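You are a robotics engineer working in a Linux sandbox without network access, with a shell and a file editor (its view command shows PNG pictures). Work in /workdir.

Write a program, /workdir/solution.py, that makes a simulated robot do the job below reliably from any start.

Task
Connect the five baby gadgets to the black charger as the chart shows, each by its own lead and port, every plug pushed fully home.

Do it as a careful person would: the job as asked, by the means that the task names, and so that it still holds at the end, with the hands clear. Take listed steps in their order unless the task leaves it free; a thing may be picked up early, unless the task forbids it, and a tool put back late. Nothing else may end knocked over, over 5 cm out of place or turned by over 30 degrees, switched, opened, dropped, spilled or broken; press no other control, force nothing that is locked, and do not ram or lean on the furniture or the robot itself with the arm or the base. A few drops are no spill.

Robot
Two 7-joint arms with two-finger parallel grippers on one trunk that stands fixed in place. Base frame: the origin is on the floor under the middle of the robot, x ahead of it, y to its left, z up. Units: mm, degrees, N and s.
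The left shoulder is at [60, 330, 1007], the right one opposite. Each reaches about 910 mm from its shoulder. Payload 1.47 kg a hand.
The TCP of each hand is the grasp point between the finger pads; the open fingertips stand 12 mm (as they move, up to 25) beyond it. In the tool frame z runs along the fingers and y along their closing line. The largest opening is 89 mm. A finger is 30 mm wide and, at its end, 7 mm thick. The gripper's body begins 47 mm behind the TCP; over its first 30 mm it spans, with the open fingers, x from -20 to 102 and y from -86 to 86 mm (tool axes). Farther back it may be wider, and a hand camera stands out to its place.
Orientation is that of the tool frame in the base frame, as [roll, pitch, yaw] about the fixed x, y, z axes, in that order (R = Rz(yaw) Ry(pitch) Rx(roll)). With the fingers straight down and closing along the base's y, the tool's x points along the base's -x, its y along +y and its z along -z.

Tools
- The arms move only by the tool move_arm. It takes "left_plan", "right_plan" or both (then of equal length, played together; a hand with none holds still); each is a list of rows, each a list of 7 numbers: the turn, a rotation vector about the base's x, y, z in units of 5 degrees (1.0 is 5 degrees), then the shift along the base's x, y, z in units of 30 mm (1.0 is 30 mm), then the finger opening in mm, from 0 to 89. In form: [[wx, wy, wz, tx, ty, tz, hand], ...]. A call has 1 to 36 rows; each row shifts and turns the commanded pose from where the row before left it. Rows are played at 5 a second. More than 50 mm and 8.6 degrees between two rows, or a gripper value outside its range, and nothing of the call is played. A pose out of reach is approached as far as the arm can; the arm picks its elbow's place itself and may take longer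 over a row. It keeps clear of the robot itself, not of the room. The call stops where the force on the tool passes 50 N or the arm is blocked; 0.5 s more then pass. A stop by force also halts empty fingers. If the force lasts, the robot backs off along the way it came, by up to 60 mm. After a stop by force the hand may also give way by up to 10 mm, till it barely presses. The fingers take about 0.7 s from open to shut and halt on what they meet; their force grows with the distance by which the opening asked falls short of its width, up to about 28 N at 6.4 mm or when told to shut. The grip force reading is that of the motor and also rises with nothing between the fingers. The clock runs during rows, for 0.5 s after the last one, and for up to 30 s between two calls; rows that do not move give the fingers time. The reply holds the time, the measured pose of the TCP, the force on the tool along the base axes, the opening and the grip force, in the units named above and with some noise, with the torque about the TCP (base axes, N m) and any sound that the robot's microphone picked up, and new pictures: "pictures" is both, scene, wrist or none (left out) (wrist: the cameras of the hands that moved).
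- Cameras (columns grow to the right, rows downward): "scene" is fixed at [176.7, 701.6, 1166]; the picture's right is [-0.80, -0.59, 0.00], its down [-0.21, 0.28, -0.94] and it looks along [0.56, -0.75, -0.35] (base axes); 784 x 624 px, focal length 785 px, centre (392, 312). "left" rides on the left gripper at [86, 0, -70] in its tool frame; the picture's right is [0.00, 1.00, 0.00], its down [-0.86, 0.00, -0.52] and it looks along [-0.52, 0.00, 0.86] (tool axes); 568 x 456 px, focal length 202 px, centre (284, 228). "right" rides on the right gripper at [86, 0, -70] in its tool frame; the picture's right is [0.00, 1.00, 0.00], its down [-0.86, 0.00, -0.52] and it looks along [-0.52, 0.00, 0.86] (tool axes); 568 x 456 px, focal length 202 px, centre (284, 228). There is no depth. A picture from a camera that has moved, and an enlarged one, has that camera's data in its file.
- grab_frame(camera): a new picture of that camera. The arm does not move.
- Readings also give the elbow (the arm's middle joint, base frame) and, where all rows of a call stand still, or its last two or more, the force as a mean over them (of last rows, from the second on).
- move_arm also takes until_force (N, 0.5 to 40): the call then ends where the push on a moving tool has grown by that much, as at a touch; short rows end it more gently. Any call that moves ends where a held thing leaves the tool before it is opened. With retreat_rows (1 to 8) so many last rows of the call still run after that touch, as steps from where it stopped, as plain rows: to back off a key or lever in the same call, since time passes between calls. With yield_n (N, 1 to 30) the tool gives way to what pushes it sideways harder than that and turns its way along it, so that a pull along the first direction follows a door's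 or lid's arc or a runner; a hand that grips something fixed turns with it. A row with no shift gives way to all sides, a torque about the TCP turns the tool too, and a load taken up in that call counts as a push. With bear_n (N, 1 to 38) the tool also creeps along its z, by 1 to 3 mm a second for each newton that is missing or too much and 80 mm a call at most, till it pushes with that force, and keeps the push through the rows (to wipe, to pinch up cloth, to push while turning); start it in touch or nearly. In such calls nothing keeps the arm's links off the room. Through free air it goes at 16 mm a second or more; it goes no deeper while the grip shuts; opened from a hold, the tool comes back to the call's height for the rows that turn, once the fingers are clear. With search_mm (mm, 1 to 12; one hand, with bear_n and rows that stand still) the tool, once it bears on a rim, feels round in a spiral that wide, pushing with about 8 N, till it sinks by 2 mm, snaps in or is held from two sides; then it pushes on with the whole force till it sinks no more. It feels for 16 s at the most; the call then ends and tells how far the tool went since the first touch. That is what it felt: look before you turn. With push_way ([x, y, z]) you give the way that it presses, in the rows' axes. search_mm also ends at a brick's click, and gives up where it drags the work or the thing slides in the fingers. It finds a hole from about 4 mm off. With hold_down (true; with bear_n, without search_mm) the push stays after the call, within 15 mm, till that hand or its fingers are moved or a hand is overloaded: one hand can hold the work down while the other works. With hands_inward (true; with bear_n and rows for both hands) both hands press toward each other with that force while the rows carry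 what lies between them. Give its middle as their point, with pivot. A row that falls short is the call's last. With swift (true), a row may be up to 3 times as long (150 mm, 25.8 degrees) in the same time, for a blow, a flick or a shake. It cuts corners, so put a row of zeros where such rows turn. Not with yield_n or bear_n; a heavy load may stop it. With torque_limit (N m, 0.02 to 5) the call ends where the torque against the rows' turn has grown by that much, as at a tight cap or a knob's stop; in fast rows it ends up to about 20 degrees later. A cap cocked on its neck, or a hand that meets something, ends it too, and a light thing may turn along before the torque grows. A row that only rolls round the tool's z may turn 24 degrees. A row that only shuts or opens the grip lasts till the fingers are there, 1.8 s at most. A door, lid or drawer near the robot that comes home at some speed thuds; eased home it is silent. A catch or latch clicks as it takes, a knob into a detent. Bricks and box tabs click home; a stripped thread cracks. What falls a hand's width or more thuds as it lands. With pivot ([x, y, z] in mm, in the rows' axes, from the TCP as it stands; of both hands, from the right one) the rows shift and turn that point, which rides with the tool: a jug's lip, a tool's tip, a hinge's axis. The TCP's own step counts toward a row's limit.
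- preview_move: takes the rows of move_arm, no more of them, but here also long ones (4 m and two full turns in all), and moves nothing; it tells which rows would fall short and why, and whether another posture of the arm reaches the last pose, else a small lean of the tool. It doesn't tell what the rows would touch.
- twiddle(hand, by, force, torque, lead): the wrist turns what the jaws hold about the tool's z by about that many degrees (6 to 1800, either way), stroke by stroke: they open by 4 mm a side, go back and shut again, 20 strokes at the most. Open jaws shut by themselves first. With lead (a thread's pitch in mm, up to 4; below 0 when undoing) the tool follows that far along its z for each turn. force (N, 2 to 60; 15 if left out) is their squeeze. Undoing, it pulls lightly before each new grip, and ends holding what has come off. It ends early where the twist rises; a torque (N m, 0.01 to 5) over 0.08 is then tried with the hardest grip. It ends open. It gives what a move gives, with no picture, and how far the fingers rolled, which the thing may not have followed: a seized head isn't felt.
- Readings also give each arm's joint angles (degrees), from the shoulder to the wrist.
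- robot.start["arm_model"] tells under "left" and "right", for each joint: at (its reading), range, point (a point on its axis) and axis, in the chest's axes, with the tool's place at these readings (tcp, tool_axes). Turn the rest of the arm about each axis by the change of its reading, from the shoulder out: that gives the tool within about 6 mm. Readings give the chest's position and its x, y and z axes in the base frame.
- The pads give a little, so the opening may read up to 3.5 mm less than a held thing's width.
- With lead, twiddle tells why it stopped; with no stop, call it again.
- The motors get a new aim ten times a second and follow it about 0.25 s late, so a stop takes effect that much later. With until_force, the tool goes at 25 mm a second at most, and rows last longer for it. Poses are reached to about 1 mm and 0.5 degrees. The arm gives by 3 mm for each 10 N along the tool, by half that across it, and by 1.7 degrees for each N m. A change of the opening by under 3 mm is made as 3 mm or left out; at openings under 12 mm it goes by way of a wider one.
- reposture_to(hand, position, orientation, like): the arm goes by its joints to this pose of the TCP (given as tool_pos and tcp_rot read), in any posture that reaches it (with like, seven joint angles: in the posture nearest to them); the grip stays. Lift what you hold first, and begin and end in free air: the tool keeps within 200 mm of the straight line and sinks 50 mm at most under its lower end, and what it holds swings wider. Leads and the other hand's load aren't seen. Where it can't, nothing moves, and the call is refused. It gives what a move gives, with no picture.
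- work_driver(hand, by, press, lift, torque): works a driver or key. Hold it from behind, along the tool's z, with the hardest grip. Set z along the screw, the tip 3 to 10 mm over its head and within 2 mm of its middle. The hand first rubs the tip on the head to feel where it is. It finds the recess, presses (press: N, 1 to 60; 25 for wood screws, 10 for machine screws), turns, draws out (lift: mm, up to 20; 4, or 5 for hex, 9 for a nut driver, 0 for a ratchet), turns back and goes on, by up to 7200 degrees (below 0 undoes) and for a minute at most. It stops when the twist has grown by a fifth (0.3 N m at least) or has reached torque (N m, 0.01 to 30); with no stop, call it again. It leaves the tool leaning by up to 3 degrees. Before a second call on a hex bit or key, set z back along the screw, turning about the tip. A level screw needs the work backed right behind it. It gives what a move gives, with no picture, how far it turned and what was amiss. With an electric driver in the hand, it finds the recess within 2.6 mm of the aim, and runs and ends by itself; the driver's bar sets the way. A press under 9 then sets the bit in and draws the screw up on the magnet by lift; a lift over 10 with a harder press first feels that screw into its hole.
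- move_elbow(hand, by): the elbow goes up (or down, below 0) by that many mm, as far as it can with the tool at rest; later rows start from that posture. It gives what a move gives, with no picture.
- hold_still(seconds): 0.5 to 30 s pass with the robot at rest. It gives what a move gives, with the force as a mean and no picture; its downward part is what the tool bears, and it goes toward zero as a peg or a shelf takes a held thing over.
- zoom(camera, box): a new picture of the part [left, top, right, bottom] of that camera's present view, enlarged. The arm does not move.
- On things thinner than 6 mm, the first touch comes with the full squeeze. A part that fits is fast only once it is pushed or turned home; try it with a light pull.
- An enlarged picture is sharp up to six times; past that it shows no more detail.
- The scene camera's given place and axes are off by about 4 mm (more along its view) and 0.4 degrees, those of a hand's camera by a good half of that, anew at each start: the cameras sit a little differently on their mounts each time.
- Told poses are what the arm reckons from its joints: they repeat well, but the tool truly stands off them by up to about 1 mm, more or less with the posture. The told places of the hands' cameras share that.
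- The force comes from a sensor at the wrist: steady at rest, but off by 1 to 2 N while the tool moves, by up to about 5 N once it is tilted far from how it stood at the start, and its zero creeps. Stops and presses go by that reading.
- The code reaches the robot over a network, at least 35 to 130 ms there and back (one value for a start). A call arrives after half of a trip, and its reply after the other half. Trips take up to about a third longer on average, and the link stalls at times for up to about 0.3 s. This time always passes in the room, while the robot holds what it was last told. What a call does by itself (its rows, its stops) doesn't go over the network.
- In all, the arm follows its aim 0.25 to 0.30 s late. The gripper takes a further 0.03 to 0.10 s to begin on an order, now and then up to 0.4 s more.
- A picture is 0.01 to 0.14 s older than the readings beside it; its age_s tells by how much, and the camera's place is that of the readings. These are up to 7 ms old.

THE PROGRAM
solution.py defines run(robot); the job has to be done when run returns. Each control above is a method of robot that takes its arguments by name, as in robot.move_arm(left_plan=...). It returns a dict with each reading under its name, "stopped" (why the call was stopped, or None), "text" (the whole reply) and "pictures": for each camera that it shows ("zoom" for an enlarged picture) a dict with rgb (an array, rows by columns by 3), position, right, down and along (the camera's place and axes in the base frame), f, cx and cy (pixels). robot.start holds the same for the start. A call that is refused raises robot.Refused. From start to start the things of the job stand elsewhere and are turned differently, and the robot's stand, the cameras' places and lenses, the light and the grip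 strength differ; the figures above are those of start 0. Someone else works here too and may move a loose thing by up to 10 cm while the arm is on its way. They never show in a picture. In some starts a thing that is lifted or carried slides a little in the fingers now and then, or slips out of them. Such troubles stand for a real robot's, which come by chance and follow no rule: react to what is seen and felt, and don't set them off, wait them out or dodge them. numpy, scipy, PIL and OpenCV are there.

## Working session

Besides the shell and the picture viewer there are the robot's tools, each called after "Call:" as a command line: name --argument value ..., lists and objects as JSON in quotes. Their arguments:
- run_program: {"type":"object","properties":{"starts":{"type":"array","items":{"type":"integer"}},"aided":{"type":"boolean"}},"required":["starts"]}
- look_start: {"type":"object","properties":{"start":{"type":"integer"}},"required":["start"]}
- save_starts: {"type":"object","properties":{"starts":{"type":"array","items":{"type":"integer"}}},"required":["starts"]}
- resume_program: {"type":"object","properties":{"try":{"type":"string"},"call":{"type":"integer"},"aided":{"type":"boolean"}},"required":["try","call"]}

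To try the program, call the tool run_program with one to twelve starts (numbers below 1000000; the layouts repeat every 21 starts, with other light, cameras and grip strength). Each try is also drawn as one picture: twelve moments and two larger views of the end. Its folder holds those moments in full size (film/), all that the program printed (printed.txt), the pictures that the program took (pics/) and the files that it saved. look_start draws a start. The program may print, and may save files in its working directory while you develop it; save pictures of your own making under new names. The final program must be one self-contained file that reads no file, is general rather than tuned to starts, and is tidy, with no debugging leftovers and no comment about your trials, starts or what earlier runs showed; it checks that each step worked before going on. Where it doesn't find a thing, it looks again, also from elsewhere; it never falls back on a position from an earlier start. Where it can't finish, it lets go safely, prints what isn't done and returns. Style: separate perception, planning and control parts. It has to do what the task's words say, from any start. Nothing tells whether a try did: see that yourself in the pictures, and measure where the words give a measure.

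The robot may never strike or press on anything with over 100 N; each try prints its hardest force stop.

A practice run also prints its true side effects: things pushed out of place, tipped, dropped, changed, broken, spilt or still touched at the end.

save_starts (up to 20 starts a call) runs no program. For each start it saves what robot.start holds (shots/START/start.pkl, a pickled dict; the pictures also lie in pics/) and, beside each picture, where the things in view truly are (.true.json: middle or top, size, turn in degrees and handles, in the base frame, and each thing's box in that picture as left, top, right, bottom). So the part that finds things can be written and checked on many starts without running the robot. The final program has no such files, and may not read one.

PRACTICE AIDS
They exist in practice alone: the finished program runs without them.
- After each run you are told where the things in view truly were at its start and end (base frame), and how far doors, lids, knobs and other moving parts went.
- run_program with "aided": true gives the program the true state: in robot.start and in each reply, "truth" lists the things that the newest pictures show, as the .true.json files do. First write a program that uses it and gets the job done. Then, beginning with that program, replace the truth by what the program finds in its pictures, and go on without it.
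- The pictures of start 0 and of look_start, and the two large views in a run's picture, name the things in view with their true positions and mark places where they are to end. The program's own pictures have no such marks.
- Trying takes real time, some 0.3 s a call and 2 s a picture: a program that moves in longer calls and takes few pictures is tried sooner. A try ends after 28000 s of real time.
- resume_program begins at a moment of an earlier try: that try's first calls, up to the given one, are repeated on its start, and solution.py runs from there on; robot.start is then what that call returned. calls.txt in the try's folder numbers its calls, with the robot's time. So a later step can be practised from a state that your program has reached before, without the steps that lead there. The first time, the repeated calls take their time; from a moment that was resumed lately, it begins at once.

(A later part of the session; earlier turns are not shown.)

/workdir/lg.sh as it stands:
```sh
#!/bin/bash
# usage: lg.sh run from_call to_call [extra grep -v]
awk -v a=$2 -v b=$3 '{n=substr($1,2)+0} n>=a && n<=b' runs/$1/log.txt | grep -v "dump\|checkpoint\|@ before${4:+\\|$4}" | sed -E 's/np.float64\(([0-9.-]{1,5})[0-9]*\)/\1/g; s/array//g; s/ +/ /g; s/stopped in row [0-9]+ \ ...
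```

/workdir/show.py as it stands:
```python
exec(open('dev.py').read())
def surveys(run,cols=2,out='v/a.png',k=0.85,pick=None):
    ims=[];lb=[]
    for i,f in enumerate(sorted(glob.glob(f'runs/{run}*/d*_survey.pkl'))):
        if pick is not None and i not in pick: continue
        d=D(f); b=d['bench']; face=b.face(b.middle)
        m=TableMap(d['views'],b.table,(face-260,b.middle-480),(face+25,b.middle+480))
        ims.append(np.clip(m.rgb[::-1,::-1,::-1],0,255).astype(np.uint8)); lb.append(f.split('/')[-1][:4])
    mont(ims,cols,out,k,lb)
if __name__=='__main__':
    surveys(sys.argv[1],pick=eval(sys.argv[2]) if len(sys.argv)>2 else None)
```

Call:
run_program --starts '[241,295,233,299,222,271,281,291,217,228,204,262]'

```text
start 241: the program ran to its end; ended at 765 s after 587 calls; force stops 0; side effects: none; picture: runs/029_start241/film.png
truly, at the start (base frame, mm): yellow lead middle [619.0, 180.0, 743.0]; large yellow plug middle [638.0, 34.0, 746.0], turned -173.0 degrees; small yellow plug middle [600.0, 325.0, 746.0], turned 8.0 degrees; blue lead middle [604.0, 35.0, 743.0]; large blue plug middle [594.0, -177.0, 746.0], turned 176.0 degrees; small blue plug middle [620.0, 247.0, 746.0], turned -6.0 degrees; green lead middle [559.0, -25.0, 743.0]; large green plug middle [571.0, 187.0, 746.0], turned -3.0 degrees; small green plug middle [546.0, -236.0, 746.0], turned 178.0 degrees; red lead middle [629.0, -212.0, 743.0]; large red plug middle [640.0, -65.0, 746.0], turned -4.0 degrees; small red plug middle [618.0, -360.0, 746.0], turned 176.0 degrees; purple lead middle [564.0, -193.0, 743.0]; large purple plug middle [583.0, 29.0, 746.0], turned -6.0 degrees; small purple plug middle [539.0, -413.0, 746.0], turned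 174.0 degrees; stroller fan middle [719.0, -241.0, 820.0], turned -89.0 degrees
truly, at the end (base frame, mm): yellow lead middle [596.0, 158.0, 767.0]; large yellow plug middle [674.0, 107.0, 777.0], turned -89.0 degrees; small yellow plug middle [673.0, 205.0, 777.0], turned -91.0 degrees; blue lead middle [582.0, 195.0, 757.0]; large blue plug middle [674.0, 69.0, 777.0], turned -90.0 degrees; small blue plug middle [675.0, 320.0, 778.0], turned -90.0 degrees; green lead middle [587.0, -105.0, 760.0]; large green plug middle [674.0, 31.0, 778.0], turned -89.0 degrees; small green plug middle [673.0, -241.0, 777.0], turned -90.0 degrees; red lead middle [600.0, -73.0, 762.0]; large red plug middle [674.0, -7.0, 777.0], turned -90.0 degrees; small red plug middle [675.0, -133.0, 777.0], turned -90.0 degrees; purple lead middle [589.0, -197.0, 759.0]; large purple plug middle [674.0, -45.0, 777.0], turned -89.0 degrees; small purple plug middle [673.0, -350.0, 777.0], turned -90.0 degrees; stroller fan middle [727.0, -241.0, 820.0], turned -90.0 degrees
All ten plugs are home.

start 295: the program ran to its end; ended at 694 s after 547 calls; force stops 0; side effects: none; picture: runs/029_start295/film.png
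truly, at the start (base frame, mm): yellow lead middle [666.0, 238.0, 743.0]; large yellow plug middle [684.0, 91.0, 746.0], turned -173.0 degrees; small yellow plug middle [648.0, 383.0, 746.0], turned 7.0 degrees; blue lead middle [618.0, 68.0, 743.0]; large blue plug middle [646.0, -142.0, 746.0], turned -174.0 degrees; small blue plug middle [595.0, 278.0, 746.0], turned 0.0 degrees; green lead middle [613.0, 46.0, 744.0]; large green plug middle [632.0, 257.0, 746.0], turned -1.0 degrees; small green plug middle [592.0, -165.0, 746.0], turned 175.0 degrees; red lead middle [629.0, -106.0, 744.0]; large red plug middle [684.0, 28.0, 746.0], turned -33.0 degrees; small red plug middle [612.0, -251.0, 746.0], turned 179.0 degrees; purple lead middle [577.0, -116.0, 743.0]; large purple plug middle [577.0, 106.0, 746.0], turned 0.0 degrees; small purple plug middle [575.0, -337.0, 746.0], turned 180.0 degrees; stroller fan middle [744.0, -196.0, 820.0], turned -87.0 degrees
truly, at the end (base frame, mm): yellow lead middle [646.0, 202.0, 768.0]; large yellow plug middle [724.0, 151.0, 777.0], turned -89.0 degrees; small yellow plug middle [723.0, 244.0, 777.0], turned -91.0 degrees; blue lead middle [631.0, 234.0, 757.0]; large blue plug middle [724.0, 113.0, 777.0], turned -91.0 degrees; small blue plug middle [725.0, 359.0, 777.0], turned -90.0 degrees; green lead middle [638.0, -60.0, 757.0]; large green plug middle [724.0, 75.0, 777.0], turned -90.0 degrees; small green plug middle [723.0, -196.0, 777.0], turned -90.0 degrees; red lead middle [651.0, -29.0, 760.0]; large red plug middle [724.0, 37.0, 777.0], turned -90.0 degrees; small red plug middle [725.0, -84.0, 777.0], turned -90.0 degrees; purple lead middle [635.0, -159.0, 758.0]; large purple plug middle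 [724.0, -1.0, 778.0], turned -90.0 degrees; small purple plug middle [719.0, -309.0, 777.0], turned -96.0 degrees; stroller fan middle [777.0, -196.0, 820.0], turned -90.0 degrees
All ten plugs are home.

start 233: the program ran to its end; ended at 675 s after 517 calls; force stops 0; side effects: none; picture: runs/029_start233/film.png
truly, at the start (base frame, mm): yellow lead middle [616.0, 186.0, 743.0]; large yellow plug middle [627.0, 39.0, 746.0], turned -174.0 degrees; small yellow plug middle [596.0, 331.0, 746.0], turned 14.0 degrees; blue lead middle [595.0, 48.0, 743.0]; large blue plug middle [599.0, -165.0, 746.0], turned -180.0 degrees; small blue plug middle [594.0, 260.0, 746.0], turned -5.0 degrees; green lead middle [567.0, -90.0, 743.0]; large green plug middle [571.0, 122.0, 746.0], turned -1.0 degrees; small green plug middle [563.0, -302.0, 746.0], turned 179.0 degrees; red lead middle [625.0, -236.0, 743.0]; large red plug middle [627.0, -88.0, 746.0], turned -1.0 degrees; small red plug middle [623.0, -383.0, 746.0], turned 179.0 degrees; purple lead middle [542.0, -157.0, 743.0]; large purple plug middle [529.0, 65.0, 746.0], turned 3.0 degrees; small purple plug middle [554.0, -378.0, 746.0], turned -177.0 degrees; stroller fan middle [726.0, -243.0, 820.0], turned -90.0 degrees
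truly, at the end (base frame, mm): yellow lead middle [597.0, 159.0, 766.0]; large yellow plug middle [674.0, 105.0, 777.0], turned -90.0 degrees; small yellow plug middle [673.0, 200.0, 777.0], turned -90.0 degrees; blue lead middle [582.0, 191.0, 757.0]; large blue plug middle [674.0, 68.0, 777.0], turned -90.0 degrees; small blue plug middle [675.0, 315.0, 777.0], turned -90.0 degrees; green lead middle [587.0, -107.0, 760.0]; large green plug middle [674.0, 29.0, 777.0], turned -90.0 degrees; small green plug middle [673.0, -243.0, 777.0], turned -90.0 degrees; red lead middle [600.0, -73.0, 763.0]; large red plug middle [674.0, -9.0, 777.0], turned -90.0 degrees; small red plug middle [675.0, -134.0, 778.0], turned -90.0 degrees; purple lead middle [590.0, -200.0, 760.0]; large purple plug middle [674.0, -47.0, 777.0], turned -89.0 degrees; small purple plug middle [673.0, -355.0, 777.0], turned -91.0 degrees; stroller fan middle [727.0, -243.0, 820.0], turned -90.0 degrees
red lead: the left hand did not get where it should
All ten plugs are home.

start 299: the program ran to its end; ended at 829 s after 635 calls; force stops 0; side effects: chg red lead a on the floor; chg red lead b on the floor; picture: runs/029_start299/film.png
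truly, at the start (base frame, mm): yellow lead middle [600.0, 171.0, 743.0]; large yellow plug middle [645.0, 31.0, 746.0], turned -167.0 degrees; small yellow plug middle [553.0, 310.0, 746.0], turned 16.0 degrees; blue lead middle [597.0, 150.0, 745.0]; large blue plug middle [577.0, -61.0, 746.0], turned 175.0 degrees; small blue plug middle [615.0, 362.0, 746.0], turned -2.0 degrees; green lead middle [588.0, 53.0, 746.0]; large green plug middle [597.0, 265.0, 749.0], turned 62.0 degrees; small green plug middle [579.0, -158.0, 747.0], turned 89.0 degrees; red lead middle [601.0, -158.0, 743.0]; large red plug middle [639.0, -17.0, 746.0], turned -23.0 degrees; small red plug middle [581.0, -304.0, 746.0], turned 173.0 degrees; purple lead middle [519.0, -93.0, 743.0]; large purple plug middle [528.0, 129.0, 746.0], turned -2.0 degrees; small purple plug middle [509.0, -314.0, 746.0], turned 178.0 degrees; sound machine middle [709.0, 262.0, 781.0], turned -90.0 degrees
truly, at the end (base frame, mm): yellow lead middle [597.0, 210.0, 763.0]; large yellow plug middle [674.0, 156.0, 777.0], turned -90.0 degrees; small yellow plug middle [673.0, 261.0, 777.0], turned -90.0 degrees; blue lead middle [585.0, 246.0, 761.0]; large blue plug middle [674.0, 118.0, 777.0], turned -90.0 degrees; small blue plug middle [675.0, 372.0, 777.0], turned -89.0 degrees; green lead middle [588.0, -56.0, 757.0]; large green plug middle [674.0, 80.0, 777.0], turned -90.0 degrees; small green plug middle [673.0, -193.0, 777.0], turned -90.0 degrees; purple lead middle [590.0, -149.0, 761.0]; large purple plug middle [674.0, 4.0, 778.0], turned -90.0 degrees; small purple plug middle [673.0, -303.0, 777.0], turned -90.0 degrees; stroller fan middle [727.0, -193.0, 820.0], turned -90.0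 degrees; sound machine middle [727.0, 262.0, 781.0], turned -90.0 degrees; milk pump middle [727.0, -304.0, 779.0], turned -90.0 degrees; night light middle [727.0, 372.0, 809.0], turned -90.0 degrees
blue lead: its lead caught on something
red lead: its plug is not to be seen
the loose leads are not to be seen
the loose leads are not to be seen
red lead: its plug is not to be seen
the loose leads are not to be seen
the loose leads are not to be seen
red lead: its plug is not to be seen
the loose leads are not to be seen
red lead: its plug is not to be seen
red lead: its plug is not to be seen
the loose leads are not to be seen
the loose leads are not to be seen
red lead: its plug is not to be seen
the loose leads are not to be seen
Not pushed home: large red plug, small red plug

start 222: the program ran to its end; ended at 637 s after 485 calls; force stops 0; side effects: none; picture: runs/029_start222/film.png
truly, at the start (base frame, mm): yellow lead middle [640.0, 154.0, 743.0]; large yellow plug middle [625.0, 7.0, 746.0], turned 174.0 degrees; small yellow plug middle [655.0, 299.0, 746.0], turned -6.0 degrees; blue lead middle [591.0, 57.0, 743.0]; large blue plug middle [607.0, -155.0, 746.0], turned -176.0 degrees; small blue plug middle [575.0, 269.0, 746.0], turned 4.0 degrees; green lead middle [581.0, -57.0, 743.0]; large green plug middle [564.0, 154.0, 746.0], turned 5.0 degrees; small green plug middle [596.0, -268.0, 746.0], turned -177.0 degrees; red lead middle [622.0, -230.0, 743.0]; large red plug middle [641.0, -83.0, 746.0], turned -9.0 degrees; small red plug middle [596.0, -375.0, 746.0], turned 167.0 degrees; purple lead middle [541.0, -131.0, 743.0]; large purple plug middle [525.0, 91.0, 746.0], turned 4.0 degrees; small purple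 plug middle [556.0, -352.0, 746.0], turned -176.0 degrees
truly, at the end (base frame, mm): yellow lead middle [596.0, 159.0, 767.0]; large yellow plug middle [674.0, 108.0, 777.0], turned -90.0 degrees; small yellow plug middle [673.0, 202.0, 777.0], turned -90.0 degrees; blue lead middle [581.0, 192.0, 757.0]; large blue plug middle [674.0, 70.0, 777.0], turned -90.0 degrees; small blue plug middle [675.0, 315.0, 777.0], turned -90.0 degrees; green lead middle [588.0, -106.0, 761.0]; large green plug middle [674.0, 31.0, 777.0], turned -90.0 degrees; small green plug middle [673.0, -244.0, 777.0], turned -90.0 degrees; red lead middle [600.0, -72.0, 763.0]; large red plug middle [674.0, -6.0, 777.0], turned -91.0 degrees; small red plug middle [675.0, -135.0, 777.0], turned -90.0 degrees; purple lead middle [590.0, -198.0, 760.0]; large purple plug middle [674.0, -45.0, 777.0], turned -90.0 degrees; small purple plug middle [673.0, -353.0, 777.0], turned -90.0 degrees; stroller fan middle [727.0, -244.0, 820.0], turned -90.0 degrees
All ten plugs are home.

start 271: the program ran to its end; ended at 700 s after 526 calls; force stops 0; side effects: none; picture: runs/029_start271/film.png
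truly, at the start (base frame, mm): yellow lead middle [594.0, 155.0, 743.0]; large yellow plug middle [641.0, 15.0, 746.0], turned -162.0 degrees; small yellow plug middle [548.0, 294.0, 746.0], turned 18.0 degrees; blue lead middle [603.0, -10.0, 743.0]; large blue plug middle [601.0, -222.0, 746.0], turned 179.0 degrees; small blue plug middle [606.0, 202.0, 746.0], turned -3.0 degrees; green lead middle [562.0, -3.0, 743.0]; large green plug middle [560.0, 209.0, 746.0], turned 1.0 degrees; small green plug middle [565.0, -215.0, 746.0], turned -179.0 degrees; red lead middle [623.0, -217.0, 743.0]; large red plug middle [649.0, -72.0, 746.0], turned -10.0 degrees; small red plug middle [591.0, -362.0, 746.0], turned 166.0 degrees; purple lead middle [518.0, -137.0, 743.0]; large purple plug middle [528.0, 85.0, 746.0], turned -3.0 degrees; small purple plug middle [507.0, -358.0, 746.0], turned 177.0 degrees; sound machine middle [726.0, 202.0, 781.0], turned -90.0 degrees
truly, at the end (base frame, mm): yellow lead middle [596.0, 157.0, 768.0]; large yellow plug middle [674.0, 107.0, 777.0], turned -89.0 degrees; small yellow plug middle [673.0, 202.0, 777.0], turned -90.0 degrees; blue lead middle [581.0, 193.0, 757.0]; large blue plug middle [674.0, 70.0, 777.0], turned -90.0 degrees; small blue plug middle [675.0, 317.0, 777.0], turned -90.0 degrees; green lead middle [589.0, -106.0, 757.0]; large green plug middle [674.0, 31.0, 777.0], turned -90.0 degrees; small green plug middle [673.0, -243.0, 778.0], turned -90.0 degrees; red lead middle [600.0, -72.0, 765.0]; large red plug middle [674.0, -7.0, 777.0], turned -90.0 degrees; small red plug middle [675.0, -135.0, 778.0], turned -90.0 degrees; purple lead middle [589.0, -197.0, 762.0]; large purple plug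 middle [674.0, -45.0, 778.0], turned -90.0 degrees; small purple plug middle [673.0, -352.0, 777.0], turned -91.0 degrees; stroller fan middle [727.0, -243.0, 820.0], turned -90.0 degrees
red lead: there is no room for the fingers
All ten plugs are home.

start 281: the program ran to its end; ended at 839 s after 627 calls; force stops 0; side effects: none; picture: runs/029_start281/film.png
truly, at the start (base frame, mm): yellow lead middle [629.0, 159.0, 743.0]; large yellow plug middle [624.0, 11.0, 746.0], turned 178.0 degrees; small yellow plug middle [633.0, 305.0, 746.0], turned -2.0 degrees; blue lead middle [583.0, 26.0, 743.0]; large blue plug middle [600.0, -185.0, 746.0], turned -170.0 degrees; small blue plug middle [582.0, 239.0, 746.0], turned 2.0 degrees; green lead middle [599.0, -75.0, 743.0]; large green plug middle [619.0, 136.0, 746.0], turned -5.0 degrees; small green plug middle [581.0, -286.0, 746.0], turned 179.0 degrees; red lead middle [617.0, -212.0, 743.0]; large red plug middle [624.0, -64.0, 746.0], turned -3.0 degrees; small red plug middle [609.0, -359.0, 746.0], turned 177.0 degrees; purple lead middle [524.0, -110.0, 743.0]; large purple plug middle [523.0, 112.0, 746.0], turned 0.0 degrees; small purple plug middle [525.0, -331.0, 746.0], turned -180.0 degrees; milk warmer middle [705.0, -140.0, 806.0], turned -90.0 degrees
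truly, at the end (base frame, mm): yellow lead middle [596.0, 157.0, 768.0]; large yellow plug middle [674.0, 103.0, 777.0], turned -89.0 degrees; small yellow plug middle [673.0, 206.0, 778.0], turned -90.0 degrees; blue lead middle [582.0, 191.0, 757.0]; large blue plug middle [674.0, 65.0, 777.0], turned -90.0 degrees; small blue plug middle [675.0, 315.0, 777.0], turned -90.0 degrees; green lead middle [587.0, -107.0, 757.0]; large green plug middle [674.0, 27.0, 777.0], turned -90.0 degrees; small green plug middle [673.0, -242.0, 777.0], turned -90.0 degrees; red lead middle [600.0, -79.0, 763.0]; large red plug middle [674.0, -11.0, 777.0], turned -91.0 degrees; small red plug middle [675.0, -141.0, 777.0], turned -90.0 degrees; purple lead middle [589.0, -202.0, 761.0]; large purple plug middle [674.0, -49.0, 777.0], turned -90.0 degrees; small purple plug middle [673.0, -357.0, 777.0], turned -90.0 degrees; sound machine middle [727.0, 206.0, 781.0], turned -90.0 degrees
red lead: there is no place to take hold
red lead: there is no place to take hold
All ten plugs are home.

start 291: the program ran to its end; ended at 669 s after 526 calls; force stops 0; side effects: none; picture: runs/029_start291/film.png
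truly, at the start (base frame, mm): yellow lead middle [648.0, 229.0, 743.0]; large yellow plug middle [646.0, 81.0, 746.0], turned 179.0 degrees; small yellow plug middle [650.0, 375.0, 746.0], turned -1.0 degrees; blue lead middle [607.0, 45.0, 744.0]; large blue plug middle [574.0, -164.0, 746.0], turned 171.0 degrees; small blue plug middle [606.0, 255.0, 746.0], turned 11.0 degrees; green lead middle [596.0, -48.0, 743.0]; large green plug middle [576.0, 162.0, 746.0], turned -2.0 degrees; small green plug middle [598.0, -257.0, 746.0], turned 172.0 degrees; red lead middle [601.0, -213.0, 743.0]; large red plug middle [636.0, -70.0, 746.0], turned -13.0 degrees; small red plug middle [566.0, -357.0, 746.0], turned 166.0 degrees; purple lead middle [515.0, -133.0, 743.0]; large purple plug middle [512.0, 89.0, 746.0], turned 1.0 degrees; small purple plug middle [518.0, -355.0, 746.0], turned -179.0 degrees; stroller fan middle [703.0, -238.0, 820.0], turned -88.0 degrees
truly, at the end (base frame, mm): yellow lead middle [596.0, 157.0, 767.0]; large yellow plug middle [674.0, 107.0, 777.0], turned -88.0 degrees; small yellow plug middle [673.0, 202.0, 777.0], turned -90.0 degrees; blue lead middle [581.0, 192.0, 757.0]; large blue plug middle [674.0, 69.0, 777.0], turned -90.0 degrees; small blue plug middle [675.0, 314.0, 777.0], turned -90.0 degrees; green lead middle [587.0, -103.0, 757.0]; large green plug middle [674.0, 31.0, 777.0], turned -89.0 degrees; small green plug middle [673.0, -238.0, 777.0], turned -90.0 degrees; red lead middle [599.0, -69.0, 764.0]; large red plug middle [674.0, -7.0, 777.0], turned -90.0 degrees; small red plug middle [675.0, -127.0, 777.0], turned -90.0 degrees; purple lead middle [595.0, -207.0, 764.0]; large purple plug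 middle [674.0, -45.0, 777.0], turned -90.0 degrees; small purple plug middle [673.0, -369.0, 777.0], turned -90.0 degrees; stroller fan middle [727.0, -238.0, 820.0], turned -90.0 degrees
All ten plugs are home.

start 217: the program ran to its end; ended at 698 s after 573 calls; force stops 0; side effects: none; picture: runs/029_start217/film.png
truly, at the start (base frame, mm): yellow lead middle [665.0, 198.0, 743.0]; large yellow plug middle [679.0, 51.0, 746.0], turned -175.0 degrees; small yellow plug middle [652.0, 343.0, 746.0], turned 5.0 degrees; blue lead middle [643.0, 63.0, 743.0]; large blue plug middle [660.0, -149.0, 746.0], turned -175.0 degrees; small blue plug middle [627.0, 275.0, 746.0], turned 5.0 degrees; green lead middle [589.0, -50.0, 743.0]; large green plug middle [564.0, 161.0, 746.0], turned 7.0 degrees; small green plug middle [613.0, -260.0, 746.0], turned -173.0 degrees; red lead middle [684.0, -192.0, 743.0]; large red plug middle [687.0, -44.0, 746.0], turned -1.0 degrees; small red plug middle [681.0, -340.0, 746.0], turned 179.0 degrees; purple lead middle [593.0, -193.0, 743.0]; large purple plug middle [560.0, 27.0, 746.0], turned 9.0 degrees; small purple plug middle [626.0, -412.0, 746.0], turned -171.0 degrees
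truly, at the end (base frame, mm): yellow lead middle [645.0, 151.0, 768.0]; large yellow plug middle [724.0, 102.0, 777.0], turned -90.0 degrees; small yellow plug middle [723.0, 194.0, 777.0], turned -90.0 degrees; blue lead middle [634.0, 194.0, 757.0]; large blue plug middle [724.0, 64.0, 777.0], turned -90.0 degrees; small blue plug middle [725.0, 323.0, 777.0], turned -90.0 degrees; green lead middle [637.0, -108.0, 757.0]; large green plug middle [724.0, 26.0, 777.0], turned -90.0 degrees; small green plug middle [723.0, -243.0, 777.0], turned -90.0 degrees; red lead middle [650.0, -79.0, 763.0]; large red plug middle [724.0, -12.0, 777.0], turned -90.0 degrees; small red plug middle [725.0, -143.0, 777.0], turned -90.0 degrees; purple lead middle [636.0, -209.0, 759.0]; large purple plug middle [724.0, -50.0, 778.0], turned -90.0 degrees; small purple plug middle [723.0, -355.0, 777.0], turned -94.0 degrees; stroller fan middle [777.0, -243.0, 820.0], turned -90.0 degrees
red lead: the left hand did not get where it should
All ten plugs are home.

start 228: the program ran to its end; ended at 660 s after 525 calls; force stops 0; side effects: none; picture: runs/029_start228/film.png
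truly, at the start (base frame, mm): yellow lead middle [648.0, 229.0, 743.0]; large yellow plug middle [646.0, 81.0, 746.0], turned 179.0 degrees; small yellow plug middle [650.0, 375.0, 746.0], turned -1.0 degrees; blue lead middle [607.0, 45.0, 744.0]; large blue plug middle [574.0, -164.0, 746.0], turned 171.0 degrees; small blue plug middle [606.0, 255.0, 746.0], turned 11.0 degrees; green lead middle [596.0, -48.0, 743.0]; large green plug middle [576.0, 162.0, 746.0], turned -2.0 degrees; small green plug middle [598.0, -257.0, 746.0], turned 172.0 degrees; red lead middle [601.0, -213.0, 743.0]; large red plug middle [636.0, -70.0, 746.0], turned -13.0 degrees; small red plug middle [566.0, -357.0, 746.0], turned 166.0 degrees; purple lead middle [515.0, -133.0, 743.0]; large purple plug middle [512.0, 89.0, 746.0], turned 1.0 degrees; small purple plug middle [518.0, -355.0, 746.0], turned -179.0 degrees; night light middle [713.0, 314.0, 809.0], turned -89.0 degrees
truly, at the end (base frame, mm): yellow lead middle [596.0, 158.0, 768.0]; large yellow plug middle [674.0, 107.0, 777.0], turned -89.0 degrees; small yellow plug middle [673.0, 202.0, 778.0], turned -90.0 degrees; blue lead middle [581.0, 192.0, 758.0]; large blue plug middle [674.0, 70.0, 777.0], turned -90.0 degrees; small blue plug middle [675.0, 314.0, 778.0], turned -90.0 degrees; green lead middle [587.0, -103.0, 757.0]; large green plug middle [674.0, 31.0, 777.0], turned -89.0 degrees; small green plug middle [673.0, -238.0, 777.0], turned -90.0 degrees; red lead middle [599.0, -69.0, 764.0]; large red plug middle [674.0, -6.0, 777.0], turned -91.0 degrees; small red plug middle [675.0, -128.0, 777.0], turned -90.0 degrees; purple lead middle [595.0, -206.0, 765.0]; large purple plug middle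 [674.0, -45.0, 778.0], turned -90.0 degrees; small purple plug middle [673.0, -369.0, 777.0], turned -90.0 degrees; stroller fan middle [727.0, -238.0, 820.0], turned -90.0 degrees
All ten plugs are home.

start 204: the program ran to its end; ended at 870 s after 625 calls; force stops 0; side effects: none; picture: runs/029_start204/film.png
truly, at the start (base frame, mm): yellow lead middle [627.0, 283.0, 743.0]; large yellow plug middle [632.0, 135.0, 746.0], turned -178.0 degrees; small yellow plug middle [622.0, 429.0, 746.0], turned 2.0 degrees; blue lead middle [599.0, 170.0, 743.0]; large blue plug middle [603.0, -42.0, 746.0], turned 178.0 degrees; small blue plug middle [587.0, 383.0, 746.0], turned 3.0 degrees; green lead middle [537.0, 94.0, 743.0]; large green plug middle [515.0, 305.0, 746.0], turned 6.0 degrees; small green plug middle [559.0, -116.0, 746.0], turned -174.0 degrees; red lead middle [620.0, -82.0, 743.0]; large red plug middle [622.0, 66.0, 746.0], turned 1.0 degrees; small red plug middle [609.0, -229.0, 746.0], turned 176.0 degrees; purple lead middle [532.0, -25.0, 743.0]; large purple plug middle [509.0, 196.0, 746.0], turned 6.0 degrees; small purple plug middle [554.0, -245.0, 746.0], turned -174.0 degrees; sound machine middle [698.0, 305.0, 781.0], turned -90.0 degrees
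truly, at the end (base frame, mm): yellow lead middle [596.0, 257.0, 767.0]; large yellow plug middle [674.0, 203.0, 777.0], turned -90.0 degrees; small yellow plug middle [673.0, 305.0, 777.0], turned -91.0 degrees; blue lead middle [582.0, 290.0, 757.0]; large blue plug middle [674.0, 165.0, 777.0], turned -90.0 degrees; small blue plug middle [675.0, 414.0, 777.0], turned -90.0 degrees; green lead middle [586.0, -8.0, 761.0]; large green plug middle [674.0, 127.0, 778.0], turned -90.0 degrees; small green plug middle [673.0, -142.0, 777.0], turned -90.0 degrees; red lead middle [600.0, 23.0, 763.0]; large red plug middle [674.0, 89.0, 777.0], turned -90.0 degrees; small red plug middle [675.0, -38.0, 778.0], turned -90.0 degrees; purple lead middle [590.0, -101.0, 760.0]; large purple plug middle [674.0, 51.0, 777.0], turned -90.0 degrees; small purple plug middle [673.0, -255.0, 777.0], turned -90.0 degrees; stroller fan middle [727.0, -142.0, 820.0], turned -90.0 degrees
All ten plugs are home.

start 262: the program ran to its end; ended at 683 s after 528 calls; force stops 0; side effects: none; picture: runs/029_start262/film.png
truly, at the start (base frame, mm): yellow lead middle [619.0, 180.0, 743.0]; large yellow plug middle [638.0, 34.0, 746.0], turned -173.0 degrees; small yellow plug middle [600.0, 325.0, 746.0], turned 8.0 degrees; blue lead middle [604.0, 35.0, 743.0]; large blue plug middle [594.0, -177.0, 746.0], turned 176.0 degrees; small blue plug middle [620.0, 247.0, 746.0], turned -6.0 degrees; green lead middle [559.0, -25.0, 743.0]; large green plug middle [571.0, 187.0, 746.0], turned -3.0 degrees; small green plug middle [546.0, -236.0, 746.0], turned 178.0 degrees; red lead middle [629.0, -212.0, 743.0]; large red plug middle [640.0,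 -65.0, 746.0], turned -4.0 degrees; small red plug middle [618.0, -360.0, 746.0], turned 176.0 degrees; purple lead middle [564.0, -193.0, 743.0]; large purple plug middle [583.0, 29.0, 746.0], turned -6.0 degrees; small purple plug middle [539.0, -413.0, 746.0], turned 174.0 degrees; sound machine middle [702.0, 205.0, 781.0], turned -100.0 degrees
truly, at the end (base frame, mm): yellow lead middle [596.0, 158.0, 767.0]; large yellow plug middle [674.0, 106.0, 777.0], turned -89.0 degrees; small yellow plug middle [673.0, 205.0, 777.0], turned -91.0 degrees; blue lead middle [582.0, 194.0, 758.0]; large blue plug middle [674.0, 69.0, 777.0], turned -90.0 degrees; small blue plug middle [675.0, 319.0, 778.0], turned -90.0 degrees; green lead middle [587.0, -106.0, 760.0]; large green plug middle [674.0, 30.0, 777.0], turned -89.0 degrees; small green plug middle [673.0, -241.0, 777.0], turned -90.0 degrees; red lead middle [600.0, -73.0, 762.0]; large red plug middle [674.0, -7.0, 777.0], turned -91.0 degrees; small red plug middle [675.0, -134.0, 777.0], turned -90.0 degrees; purple lead middle [589.0, -197.0, 759.0]; large purple plug middle [674.0, -46.0, 777.0], turned -89.0 degrees; small purple plug middle [673.0, -350.0, 777.0], turned -90.0 degrees; stroller fan middle [727.0, -241.0, 820.0], turned -90.0 degrees
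All ten plugs are home.
```

```bash
cd /workdir; python ev.py 029; ./lg.sh 029_start299 50 480 "adv\|fits\|held\|socket\|aim\|push\|touch\|seat\|preview" | cut -c1-200 | head -90; python show.py 029_start299 "range(0,16)"
```

```text
029_start204 870s | 83:Hg | 119:Hr | 156:Sy ok | 194:Ly ok | 233:Sb ok | 275:Lb ok | 317:Lr ok | 355:Hp | 392:Sr ok | 434:Lp ok | 473:Sp ok | 520:Sgm LAY | 546:Sg ok | 585:Lg ok PRINT All ten plugs are home.
029_start217 698s | 72:Sy ok | 109:Ly ok | 147:Sb ok | 190:Lbm LAY | 215:Lb ok | 255:Lr SHORT | 262:Dr | 284:Lr ok | 323:Sr ok | 363:Sg ok | 401:Lg ok | 445:Lpm LAY | 470:Sp ok | 509:Lpm LAY | 535:Lp ok PRINT All ten plugs are home.
029_start222 637s | 58:Hg | 96:Ly ok | 135:Sy ok | 174:Sb ok | 214:Lb ok | 254:Lr ok | 293:Sr ok | 333:Sp ok | 370:Lp ok | 410:Lg ok | 448:Sg ok PRINT All ten plugs are home.
029_start228 660s | 58:Hb | 94:Hg | 132:Lr ok | 173:Sr ok | 213:Sg ok | 250:Lg ok | 291:Ly ok | 331:Sy ok | 369:Lb ok | 409:Sb ok | 449:Sp ok | 488:Lp ok PRINT All ten plugs are home.
029_start233 674s | 58:Hg | 97:Ly ok | 135:Sy ok | 175:Sb ok | 215:Lb ok | 256:Lr SHORT | 263:Dr | 284:Lr ok | 323:Sr ok | 363:Sp ok | 401:Lp ok | 441:Lg ok | 480:Sg ok PRINT All ten plugs are home.
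029_start241 765s | 58:Hb | 94:Hg | 131:Sy ok | 171:Ly ok | 211:Lr LAY | 235:Hr | 273:Lr ok | 313:Sr ok | 354:Lp ok | 393:Sp ok | 431:Sb ok | 471:Lb ok | 511:Lg ok | 550:Sg ok PRINT All ten plugs are home.
029_start262 683s | 58:Hb | 94:Hg | 131:Sy ok | 172:Ly ok | 212:Lr ok | 254:Sr ok | 295:Lp ok | 334:Sp ok | 371:Sg ok | 408:Lg ok | 449:Lb ok | 489:Sb ok PRINT All ten plugs are home.
029_start271 700s | 72:Hg | 109:Sb ok | 150:Lb ok | 190:Ly ok | 230:Sy ok there is no room for the finge | 271:Dr | 293:Lr ok | 331:Sr ok | 373:Lg ok | 411:Sg ok | 448:Sp ok | 487:Lp ok PRINT All ten plugs are home.
029_start281 839s | 58:Hb | 94:Hy | 136:Lrm LAY | 160:Hr there is no place to take hold | 165:Hr there is no place to take hold | 171:Dr | 191:Dr | 212:Lr ok | 252:Sr ok | 291:Sg ok | 329:Lg ok | 366:Ly LAY | 397:Ly ok | 437:Sy ok | 475:Lb ok | 513:Sb ok | 551:Sp ok | 589:Lp ok PRINT All ten plugs are home.
029_start291 669s | 58:Hb | 94:Hg | 132:Lr ok | 173:Sr ok | 213:Sg ok | 250:Lg ok | 290:Ly ok | 332:Sy ok | 370:Lb ok | 410:Sb ok | 450:Sp ok | 487:Lp ok PRINT All ten plugs are home.
029_start295 694s | 56:Hg | 93:Ly ok | 130:Sy ok | 168:Sb ok | 207:Lb ok | 246:Dr | 266:Sr ok | 306:Dr | 326:Sp ok | 364:Lr ok | 401:Lg ok | 439:Sg ok | 482:Lpm LAY | 510:Lp ok PRINT All ten plugs are home.
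029_start299 828s | 58:Hb c! c! c! c! CAUGHT | 103:Hr | 140:Sb ok | 179:Hg | 217:Lb ok | 254:Dy | 274:Sy ok | 312:Ly ok | 352:Lg ROLL | 384:Lg ok | 422:Sg ok | 460:Sp ok | 498:Lp ok | 545:Srm LAY its plug is not to be seen PRINT the loose leads are not  PRINT the loose leads are not  its plug is not to be seen PRINT the loose leads are not  PRINT the loose leads are not  its plug is not to be seen PRINT the loose leads are not  its plug is not to be seen its plug is not to be seen PRINT the loose leads are not  PRINT the loose leads are not  its plug is not to be seen PRINT the loose leads are not  large red plug, small red plug
[51 66s] likeness [1 0 3 2 4] [94. 94. 86. 89. 93.]
[53 74s] reposture left [-4.9 3.5 10.5 104.7 -0.2 76.9 -174.2] 74.2
[58 76s] survey ly[646, 34, -81]21 sy[556, 310, 105]15 lb[579, -59, -96]17 sb[618, 362, 86]14 lg[600, 263, 85]12 sg[581, -158, -98]12 lr[641, -18, 69]18 sr[583, -304, -96]14 lp[530, 127, 87]18 sp[511,
[58 76s] order [9.3] y:l4.4/s4.1 b:l1.7/s1.1 r:l1.2/s0.8 g:l4.6/s3.3 p:l0.2/s0.1 g>y b>y b>g
[58 76s] options Lb6.83 Lr9.03 Lp9.52
[58 76s] pick Hoist blue both [617.7 362.5 579. -59.3] [517. 446. 517. 22.4] 0 0.0
[67 98s] took 14.0
[74 112s] took 18.8
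[75 113s] carry stopped [615.6 364.4 765.4 267.9 -0. 0. ] [-0.1 0.3 0.1] 14.0 UF
[75 113s] carry stopped [577.1 -64.2 769.7 -275.1 0.1 -0.1] [-0.2 0.4 -0.5] 18.8 UF
[76 114s] carry stopped [615.5 364.4 765.4 267.9 -0. 0. ] [0.2 0.4 0.3] 14.0 UF
[76 114s] carry stopped [577. -64. 769.6 -275.1 0.1 -0.1] [0.3 -0.8 2.5] 18.8 UF
[78 115s] PRINT blue lead: its lead caught on something
[103 148s] survey ly[647, 34, -82]22 sy[556, 309, 105]15 lb[579, -59, -97]18 sb[618, 362, 86]15 lg[601, 263, 88]13 sg[578, -159, -99]12 lr[641, -17, 67]18 sr[583, -304, -94]15 lp[530, 127, 87]18 sp[51
[103 148s] order [11.3] y:l4.4/s4.1 b:l4.4/s3.1 r:l1.2/s0.8 g:l4.6/s3.3 p:l0.2/s0.1 g>y b>y g>b b>g
[103 148s] options Lr11.08 Dr11.52 Lp11.57
[103 148s] pick Hoist red both [641.2 -17.4 582.9 -303.7] [517.3 461.7 517.3 166.8] 0 2.68
[112 168s] took 19.2
[119 177s] took 14.0
[139 224s] survey ly[647, 34, -77]22 sy[556, 309, 105]15 lb[579, -60, -95]18 sb[618, 362, 86]15 lg[601, 263, 87]13 sg[577, -159, -100]12 lr[521, 462, 90]18 sr[519, 167, -90]14 lp[532, 129, 84]18 sp[51
[139 224s] order [10.1] b:l5.1/s3.8 g:l2.6/s3.0 y:l3.2/s4.6 p:l0.4/s0.1 r:l0.5/s0.3 g>y b>y g>b b>g
[139 224s] options
[140 224s] pick small blue plug left 0.0 
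[179 274s] survey ly[647, 34, -80]22 sy[556, 310, 105]15 lb[569, 26, -78]18 lg[601, 263, 87]14 sg[578, -159, -100]12 lr[521, 462, 91]18 sr[519, 168, -90]13 lp[532, 130, 85]18 sp[511, -312, -94]14
[179 274s] order [6.5] b:l0.2 g:l2.6/s3.0 y:l3.2/s4.6 p:l0.4/s0.1 r:l0.5/s0.3 g>y b>y
[179 274s] options Db6.06 Lg2.91 Dg5.39
[179 274s] pick Hoist green both [601.2 262.6 577.6 -159.1] [614.1 -16.3 562.6 -435.5] -7 0.0
[188 295s] took 12.0
[195 303s] took 12.0
[215 342s] survey ly[647, 34, -80]22 sy[556, 310, 104]15 lb[569, 26, -80]18 lg[614, -12, 81]13 sg[564, -437, -93]12 lr[521, 462, 90]18 sr[519, 168, -90]14 lp[532, 130, 84]18 sp[512, -312, -94]14
[215 342s] order [2.5] b:l0.0 y:l2.0/s1.9 g:l0.2/s0.7 p:l0.4/s0.1 r:l0.5/s0.3 b>y
[215 342s] options
[217 347s] pick large blue plug left 360.0 
[253 388s] survey ly[647, 34, -77]21 sy[554, 310, 110]14 lg[613, -12, 81]13 sg[564, -437, -95]12 lr[521, 462, 90]18 sr[520, 167, -88]14 lp[532, 129, 83]18 sp[511, -312, -94]14
[253 388s] order [2.6] y:l2.0/s2.2 g:l0.2/s0.7 p:l0.4/s0.1 r:l0.5/s0.4 b>y
[253 388s] options Dy2.29
[254 388s] pick Drag yellow left [576.9 240.1] [45 -40] [576. 245.5 764.9 280.5 0. 0. ]
[261 402s] took 3.6
[273 416s] survey ly[658, -12, -86]22 sy[607, 272, 99]16 lg[613, -12, 81]13 sg[564, -437, -94]12 lr[521, 462, 90]18 sr[519, 167, -90]14 lp[532, 129, 82]17 sp[512, -312, -94]14
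[273 416s] order [1.1] y:l1.9/s0.5 g:l0.2/s0.7 p:l0.4/s0.1 r:l0.5/s0.4 b>y
[273 416s] options
[274 416s] pick small yellow plug left 0.0 
[310 462s] survey ly[627, 44, -62]22 lg[614, -12, 81]13 sg[565, -437, -94]12 lr[521, 462, 90]18 sr[519, 167, -89]14 lp[532, 129, 84]18 sp[512, -312, -94]14
[310 462s] order [0.6] y:l0.0 g:l0.2/s0.7 p:l0.4/s0.1 r:l0.5/s0.4 b>y
[310 462s] options
[312 467s] pick large yellow plug left 360.0 
[350 513s] survey lg[613, -12, 82]13 sg[564, -437, -94]13 lr[521, 462, 91]18 sr[519, 168, -90]14 lp[532, 130, 82]18 sp[511, -312, -94]14
[350 513s] order [0.6] g:l0.2/s0.7 p:l0.4/s0.1 r:l0.5/s0.3
[350 513s] options
[352 519s] pick large green plug left 0.0 
[361 536s] roll right [611.1 -16.4 772.4 -276.5 0. 0. ] [591.2 -14.1 765.4 -276.5 -0. -54. ]
[382 574s] survey lg[613, -13, 83]18 sg[553, -432, -97]14 lr[521, 462, 89]18 sr[519, 168, -90]13 lp[532, 129, 83]18 sp[512, -312, -94]14
[382 574s] order [0.6] g:l0.2/s0.7 p:l0.3/s0.1 r:l0.5/s0.3
[382 574s] options
[384 580s] pick large green plug left 0.0 
[421 621s] survey sg[551, -265, -83]14 lr[521, 462, 90]18 sr[519, 168, -90]13 lp[532, 130, 84]18 sp[511, -312, -93]14
[421 621s] order [0.4] g:s0.0 p:l0.3/s0.1 r:l0.5/s0.3
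[421 621s] options
[422 621s] pick small green plug right 0.0 
[459 664s] survey lr[521, 462, 90]18 sr[519, 167, -90]13 lp[532, 129, 82]18 sp[511, -313, -93]14
[459 664s] order [0.4] p:l0.4/s0.1 r:l0.5/s0.3
[459 664s] options
[460 664s] pick small purple plug right 0.0 
```

```bash
cd /workdir && ./lg.sh 029_start299 496 580 "adv\|socket\|aim\|push\|seat" | cut -c1-230 | head -50; sed -n '543,572p' runs/029_start299/calls.txt | tr '\n' ';'; python show.py 029_start299 "(0,1,2,11,12,13,14,15)"
```

```text
[496 707s] survey lr[521, 464, 90]18 sr[519, 170, -88]14 lp[524, 59, 87]18
[496 707s] order [0.4] p:l0.0 r:l0.4/s0.4
[496 707s] options
[498 710s] pick large purple plug left 0.0 
[500 714s] fits 0.89 l0 [524.5, 61.5, 745.9, 87.1, -0.5, 0.4] 0.49 l1 [523.9, 57.6, 749.0, 101.3, -2.2, 5.9]
[502 715s] fits 0.81 l0 [524.3, 61.8, 745.1, 87.0, -0.2, -0.2] 0.41 l1 [523.9, 56.6, 751.0, 100.8, -0.6, 4.7]
[505 720s] touch True 0.2 0.4 [0.1 0.2 0.8] ([523.8, 53.4, 766.5, 87. , 7. , 0. ]), opening=30.0, cost=0.0, over_cord=np.False_)
[508 723s] held 18.0 was [6.1 0. -23.2 0. -7.2 -0. ] is [5.9 -0. -23.2 -0. -6.5 0.1] 0.99
[514 734s] held 18.0 was [5.9 -0. -23.2 -0. -6.5 0. ] is [6. 0. -23.1 0. -6.6 -0. ] 0.96
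[536 753s] survey lr[521, 464, 90]17 sr[519, 171, -89]14
[536 753s] order [0.3] r:l0.4/s0.3
[536 753s] options
[538 756s] preview right hand would fall short: row 4, 5, 6, 7 (row 4: the arm is stretched; short by 34.0 mm and 9.0 degrees; another posture of the arm reaches the last pose)
[540 758s] preview left hand would fall short: row 13, 14, 15 (row 13: joint 7 at its end (1 is at the shoulder); short by 24.0 mm and 8.0 degrees; another posture of the arm reaches the last pose)
[541 758s] preview left hand would fall short: row 2, 3, 4, 5, 6, 7, 8 (row 2: joint 7 at its end (1 is at the shoulder); short by 53.0 mm and 14.0 degrees; another posture of the arm reaches the last pose)
[542 758s] preview left hand would fall short: row 12, 13 (row 12: joint 7 at its end (1 is at the shoulder); short by 5.0 mm and 2.0 degrees; another posture of the arm reaches the last pose)
[543 758s] preview right hand would fall short: row 5, 6, 7, 8 (row 5: the arm is stretched; short by 36.0 mm and 6.0 degrees; another posture of the arm reaches the last pose)
[544 758s] preview left hand would fall short: row 2, 3, 4, 5, 6, 7, 8 (row 2: joint 7 at its end (1 is at the shoulder); short by 53.0 mm and 14.0 degrees; another posture of the arm reaches the last pose)
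[545 758s] pick small red plug left 360.0 MOVE
[548 767s] fits 0.87 s0 [518.1, 167.5, 746.7, 271.8, -0.1, -0.2] 0.51 l0 [519.8, 167.1, 745.9, 272.0, -0.7, -2.4]
[550 768s] fits 0.85 s0 [518.1, 166.6, 745.1, 271.9, 0.0, -0.3] 0.50 l0 [519.9, 166.4, 744.7, 271.8, 0.0, -2.5]
[553 774s] touch True 0.56 0.36 [-0.8 0.7 0.6] ([517.8, 176.9, 767.4, 271.9, 12. , 0. ]), opening=26.0, cost=0.0, over_cord=np.False_)
[556 776s] held 14.0 was [5.5 -0. -24.7 -0. -11.9 -0. ] is [5.4 -0. -24.7 0. -11.7 -0. ] 1.0
[557 778s] lay down [530.3 -34.1 746.2 324.5 0. 0. ]
[563 795s] HEARD ['heard: thud, thud']
[570 800s] survey
[570 800s] hidden large red plug [471.9 236.1]
[570 800s] hidden small red plug [482.9 -125.9]
[570 800s] order [2.4] r:l5.2/s2.4
[570 800s] options
[570 800s] PRINT red lead: its plug is not to be seen
[575 803s] survey
[575 803s] PRINT the loose leads are not to be seen
[580 804s] survey
[580 804s] PRINT the loose leads are not to be seen
543 757.8 s preview_move;544 757.9 s preview_move;545 757.9 s preview_move;546 765.8 s move_arm;547 767.0 s move_arm;548 767.0 s zoom;549 768.5 s move_arm;550 768.5 s zoom;551 770.1 s move_arm;552 770.9 s move_arm;553 773.7 s move_arm;554 774.5 s move_arm;555 776.1 s move_arm;556 776.2 s zoom;557 778.2 s move_arm;558 780.1 s move_arm;559 789.4 s move_arm;560 791.4 s move_arm;561 792.2 s move_arm;562 793.9 s move_arm;563 795.1 s move_arm;564 796.2 s move_arm;565 797.4 s move_arm;566 800.1 s move_arm;567 800.1 s zoom;568 800.2 s zoom;569 800.2 s zoom;570 800.3 s zoom;571 802.7 s move_arm;572 802.8 s zoom;
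```

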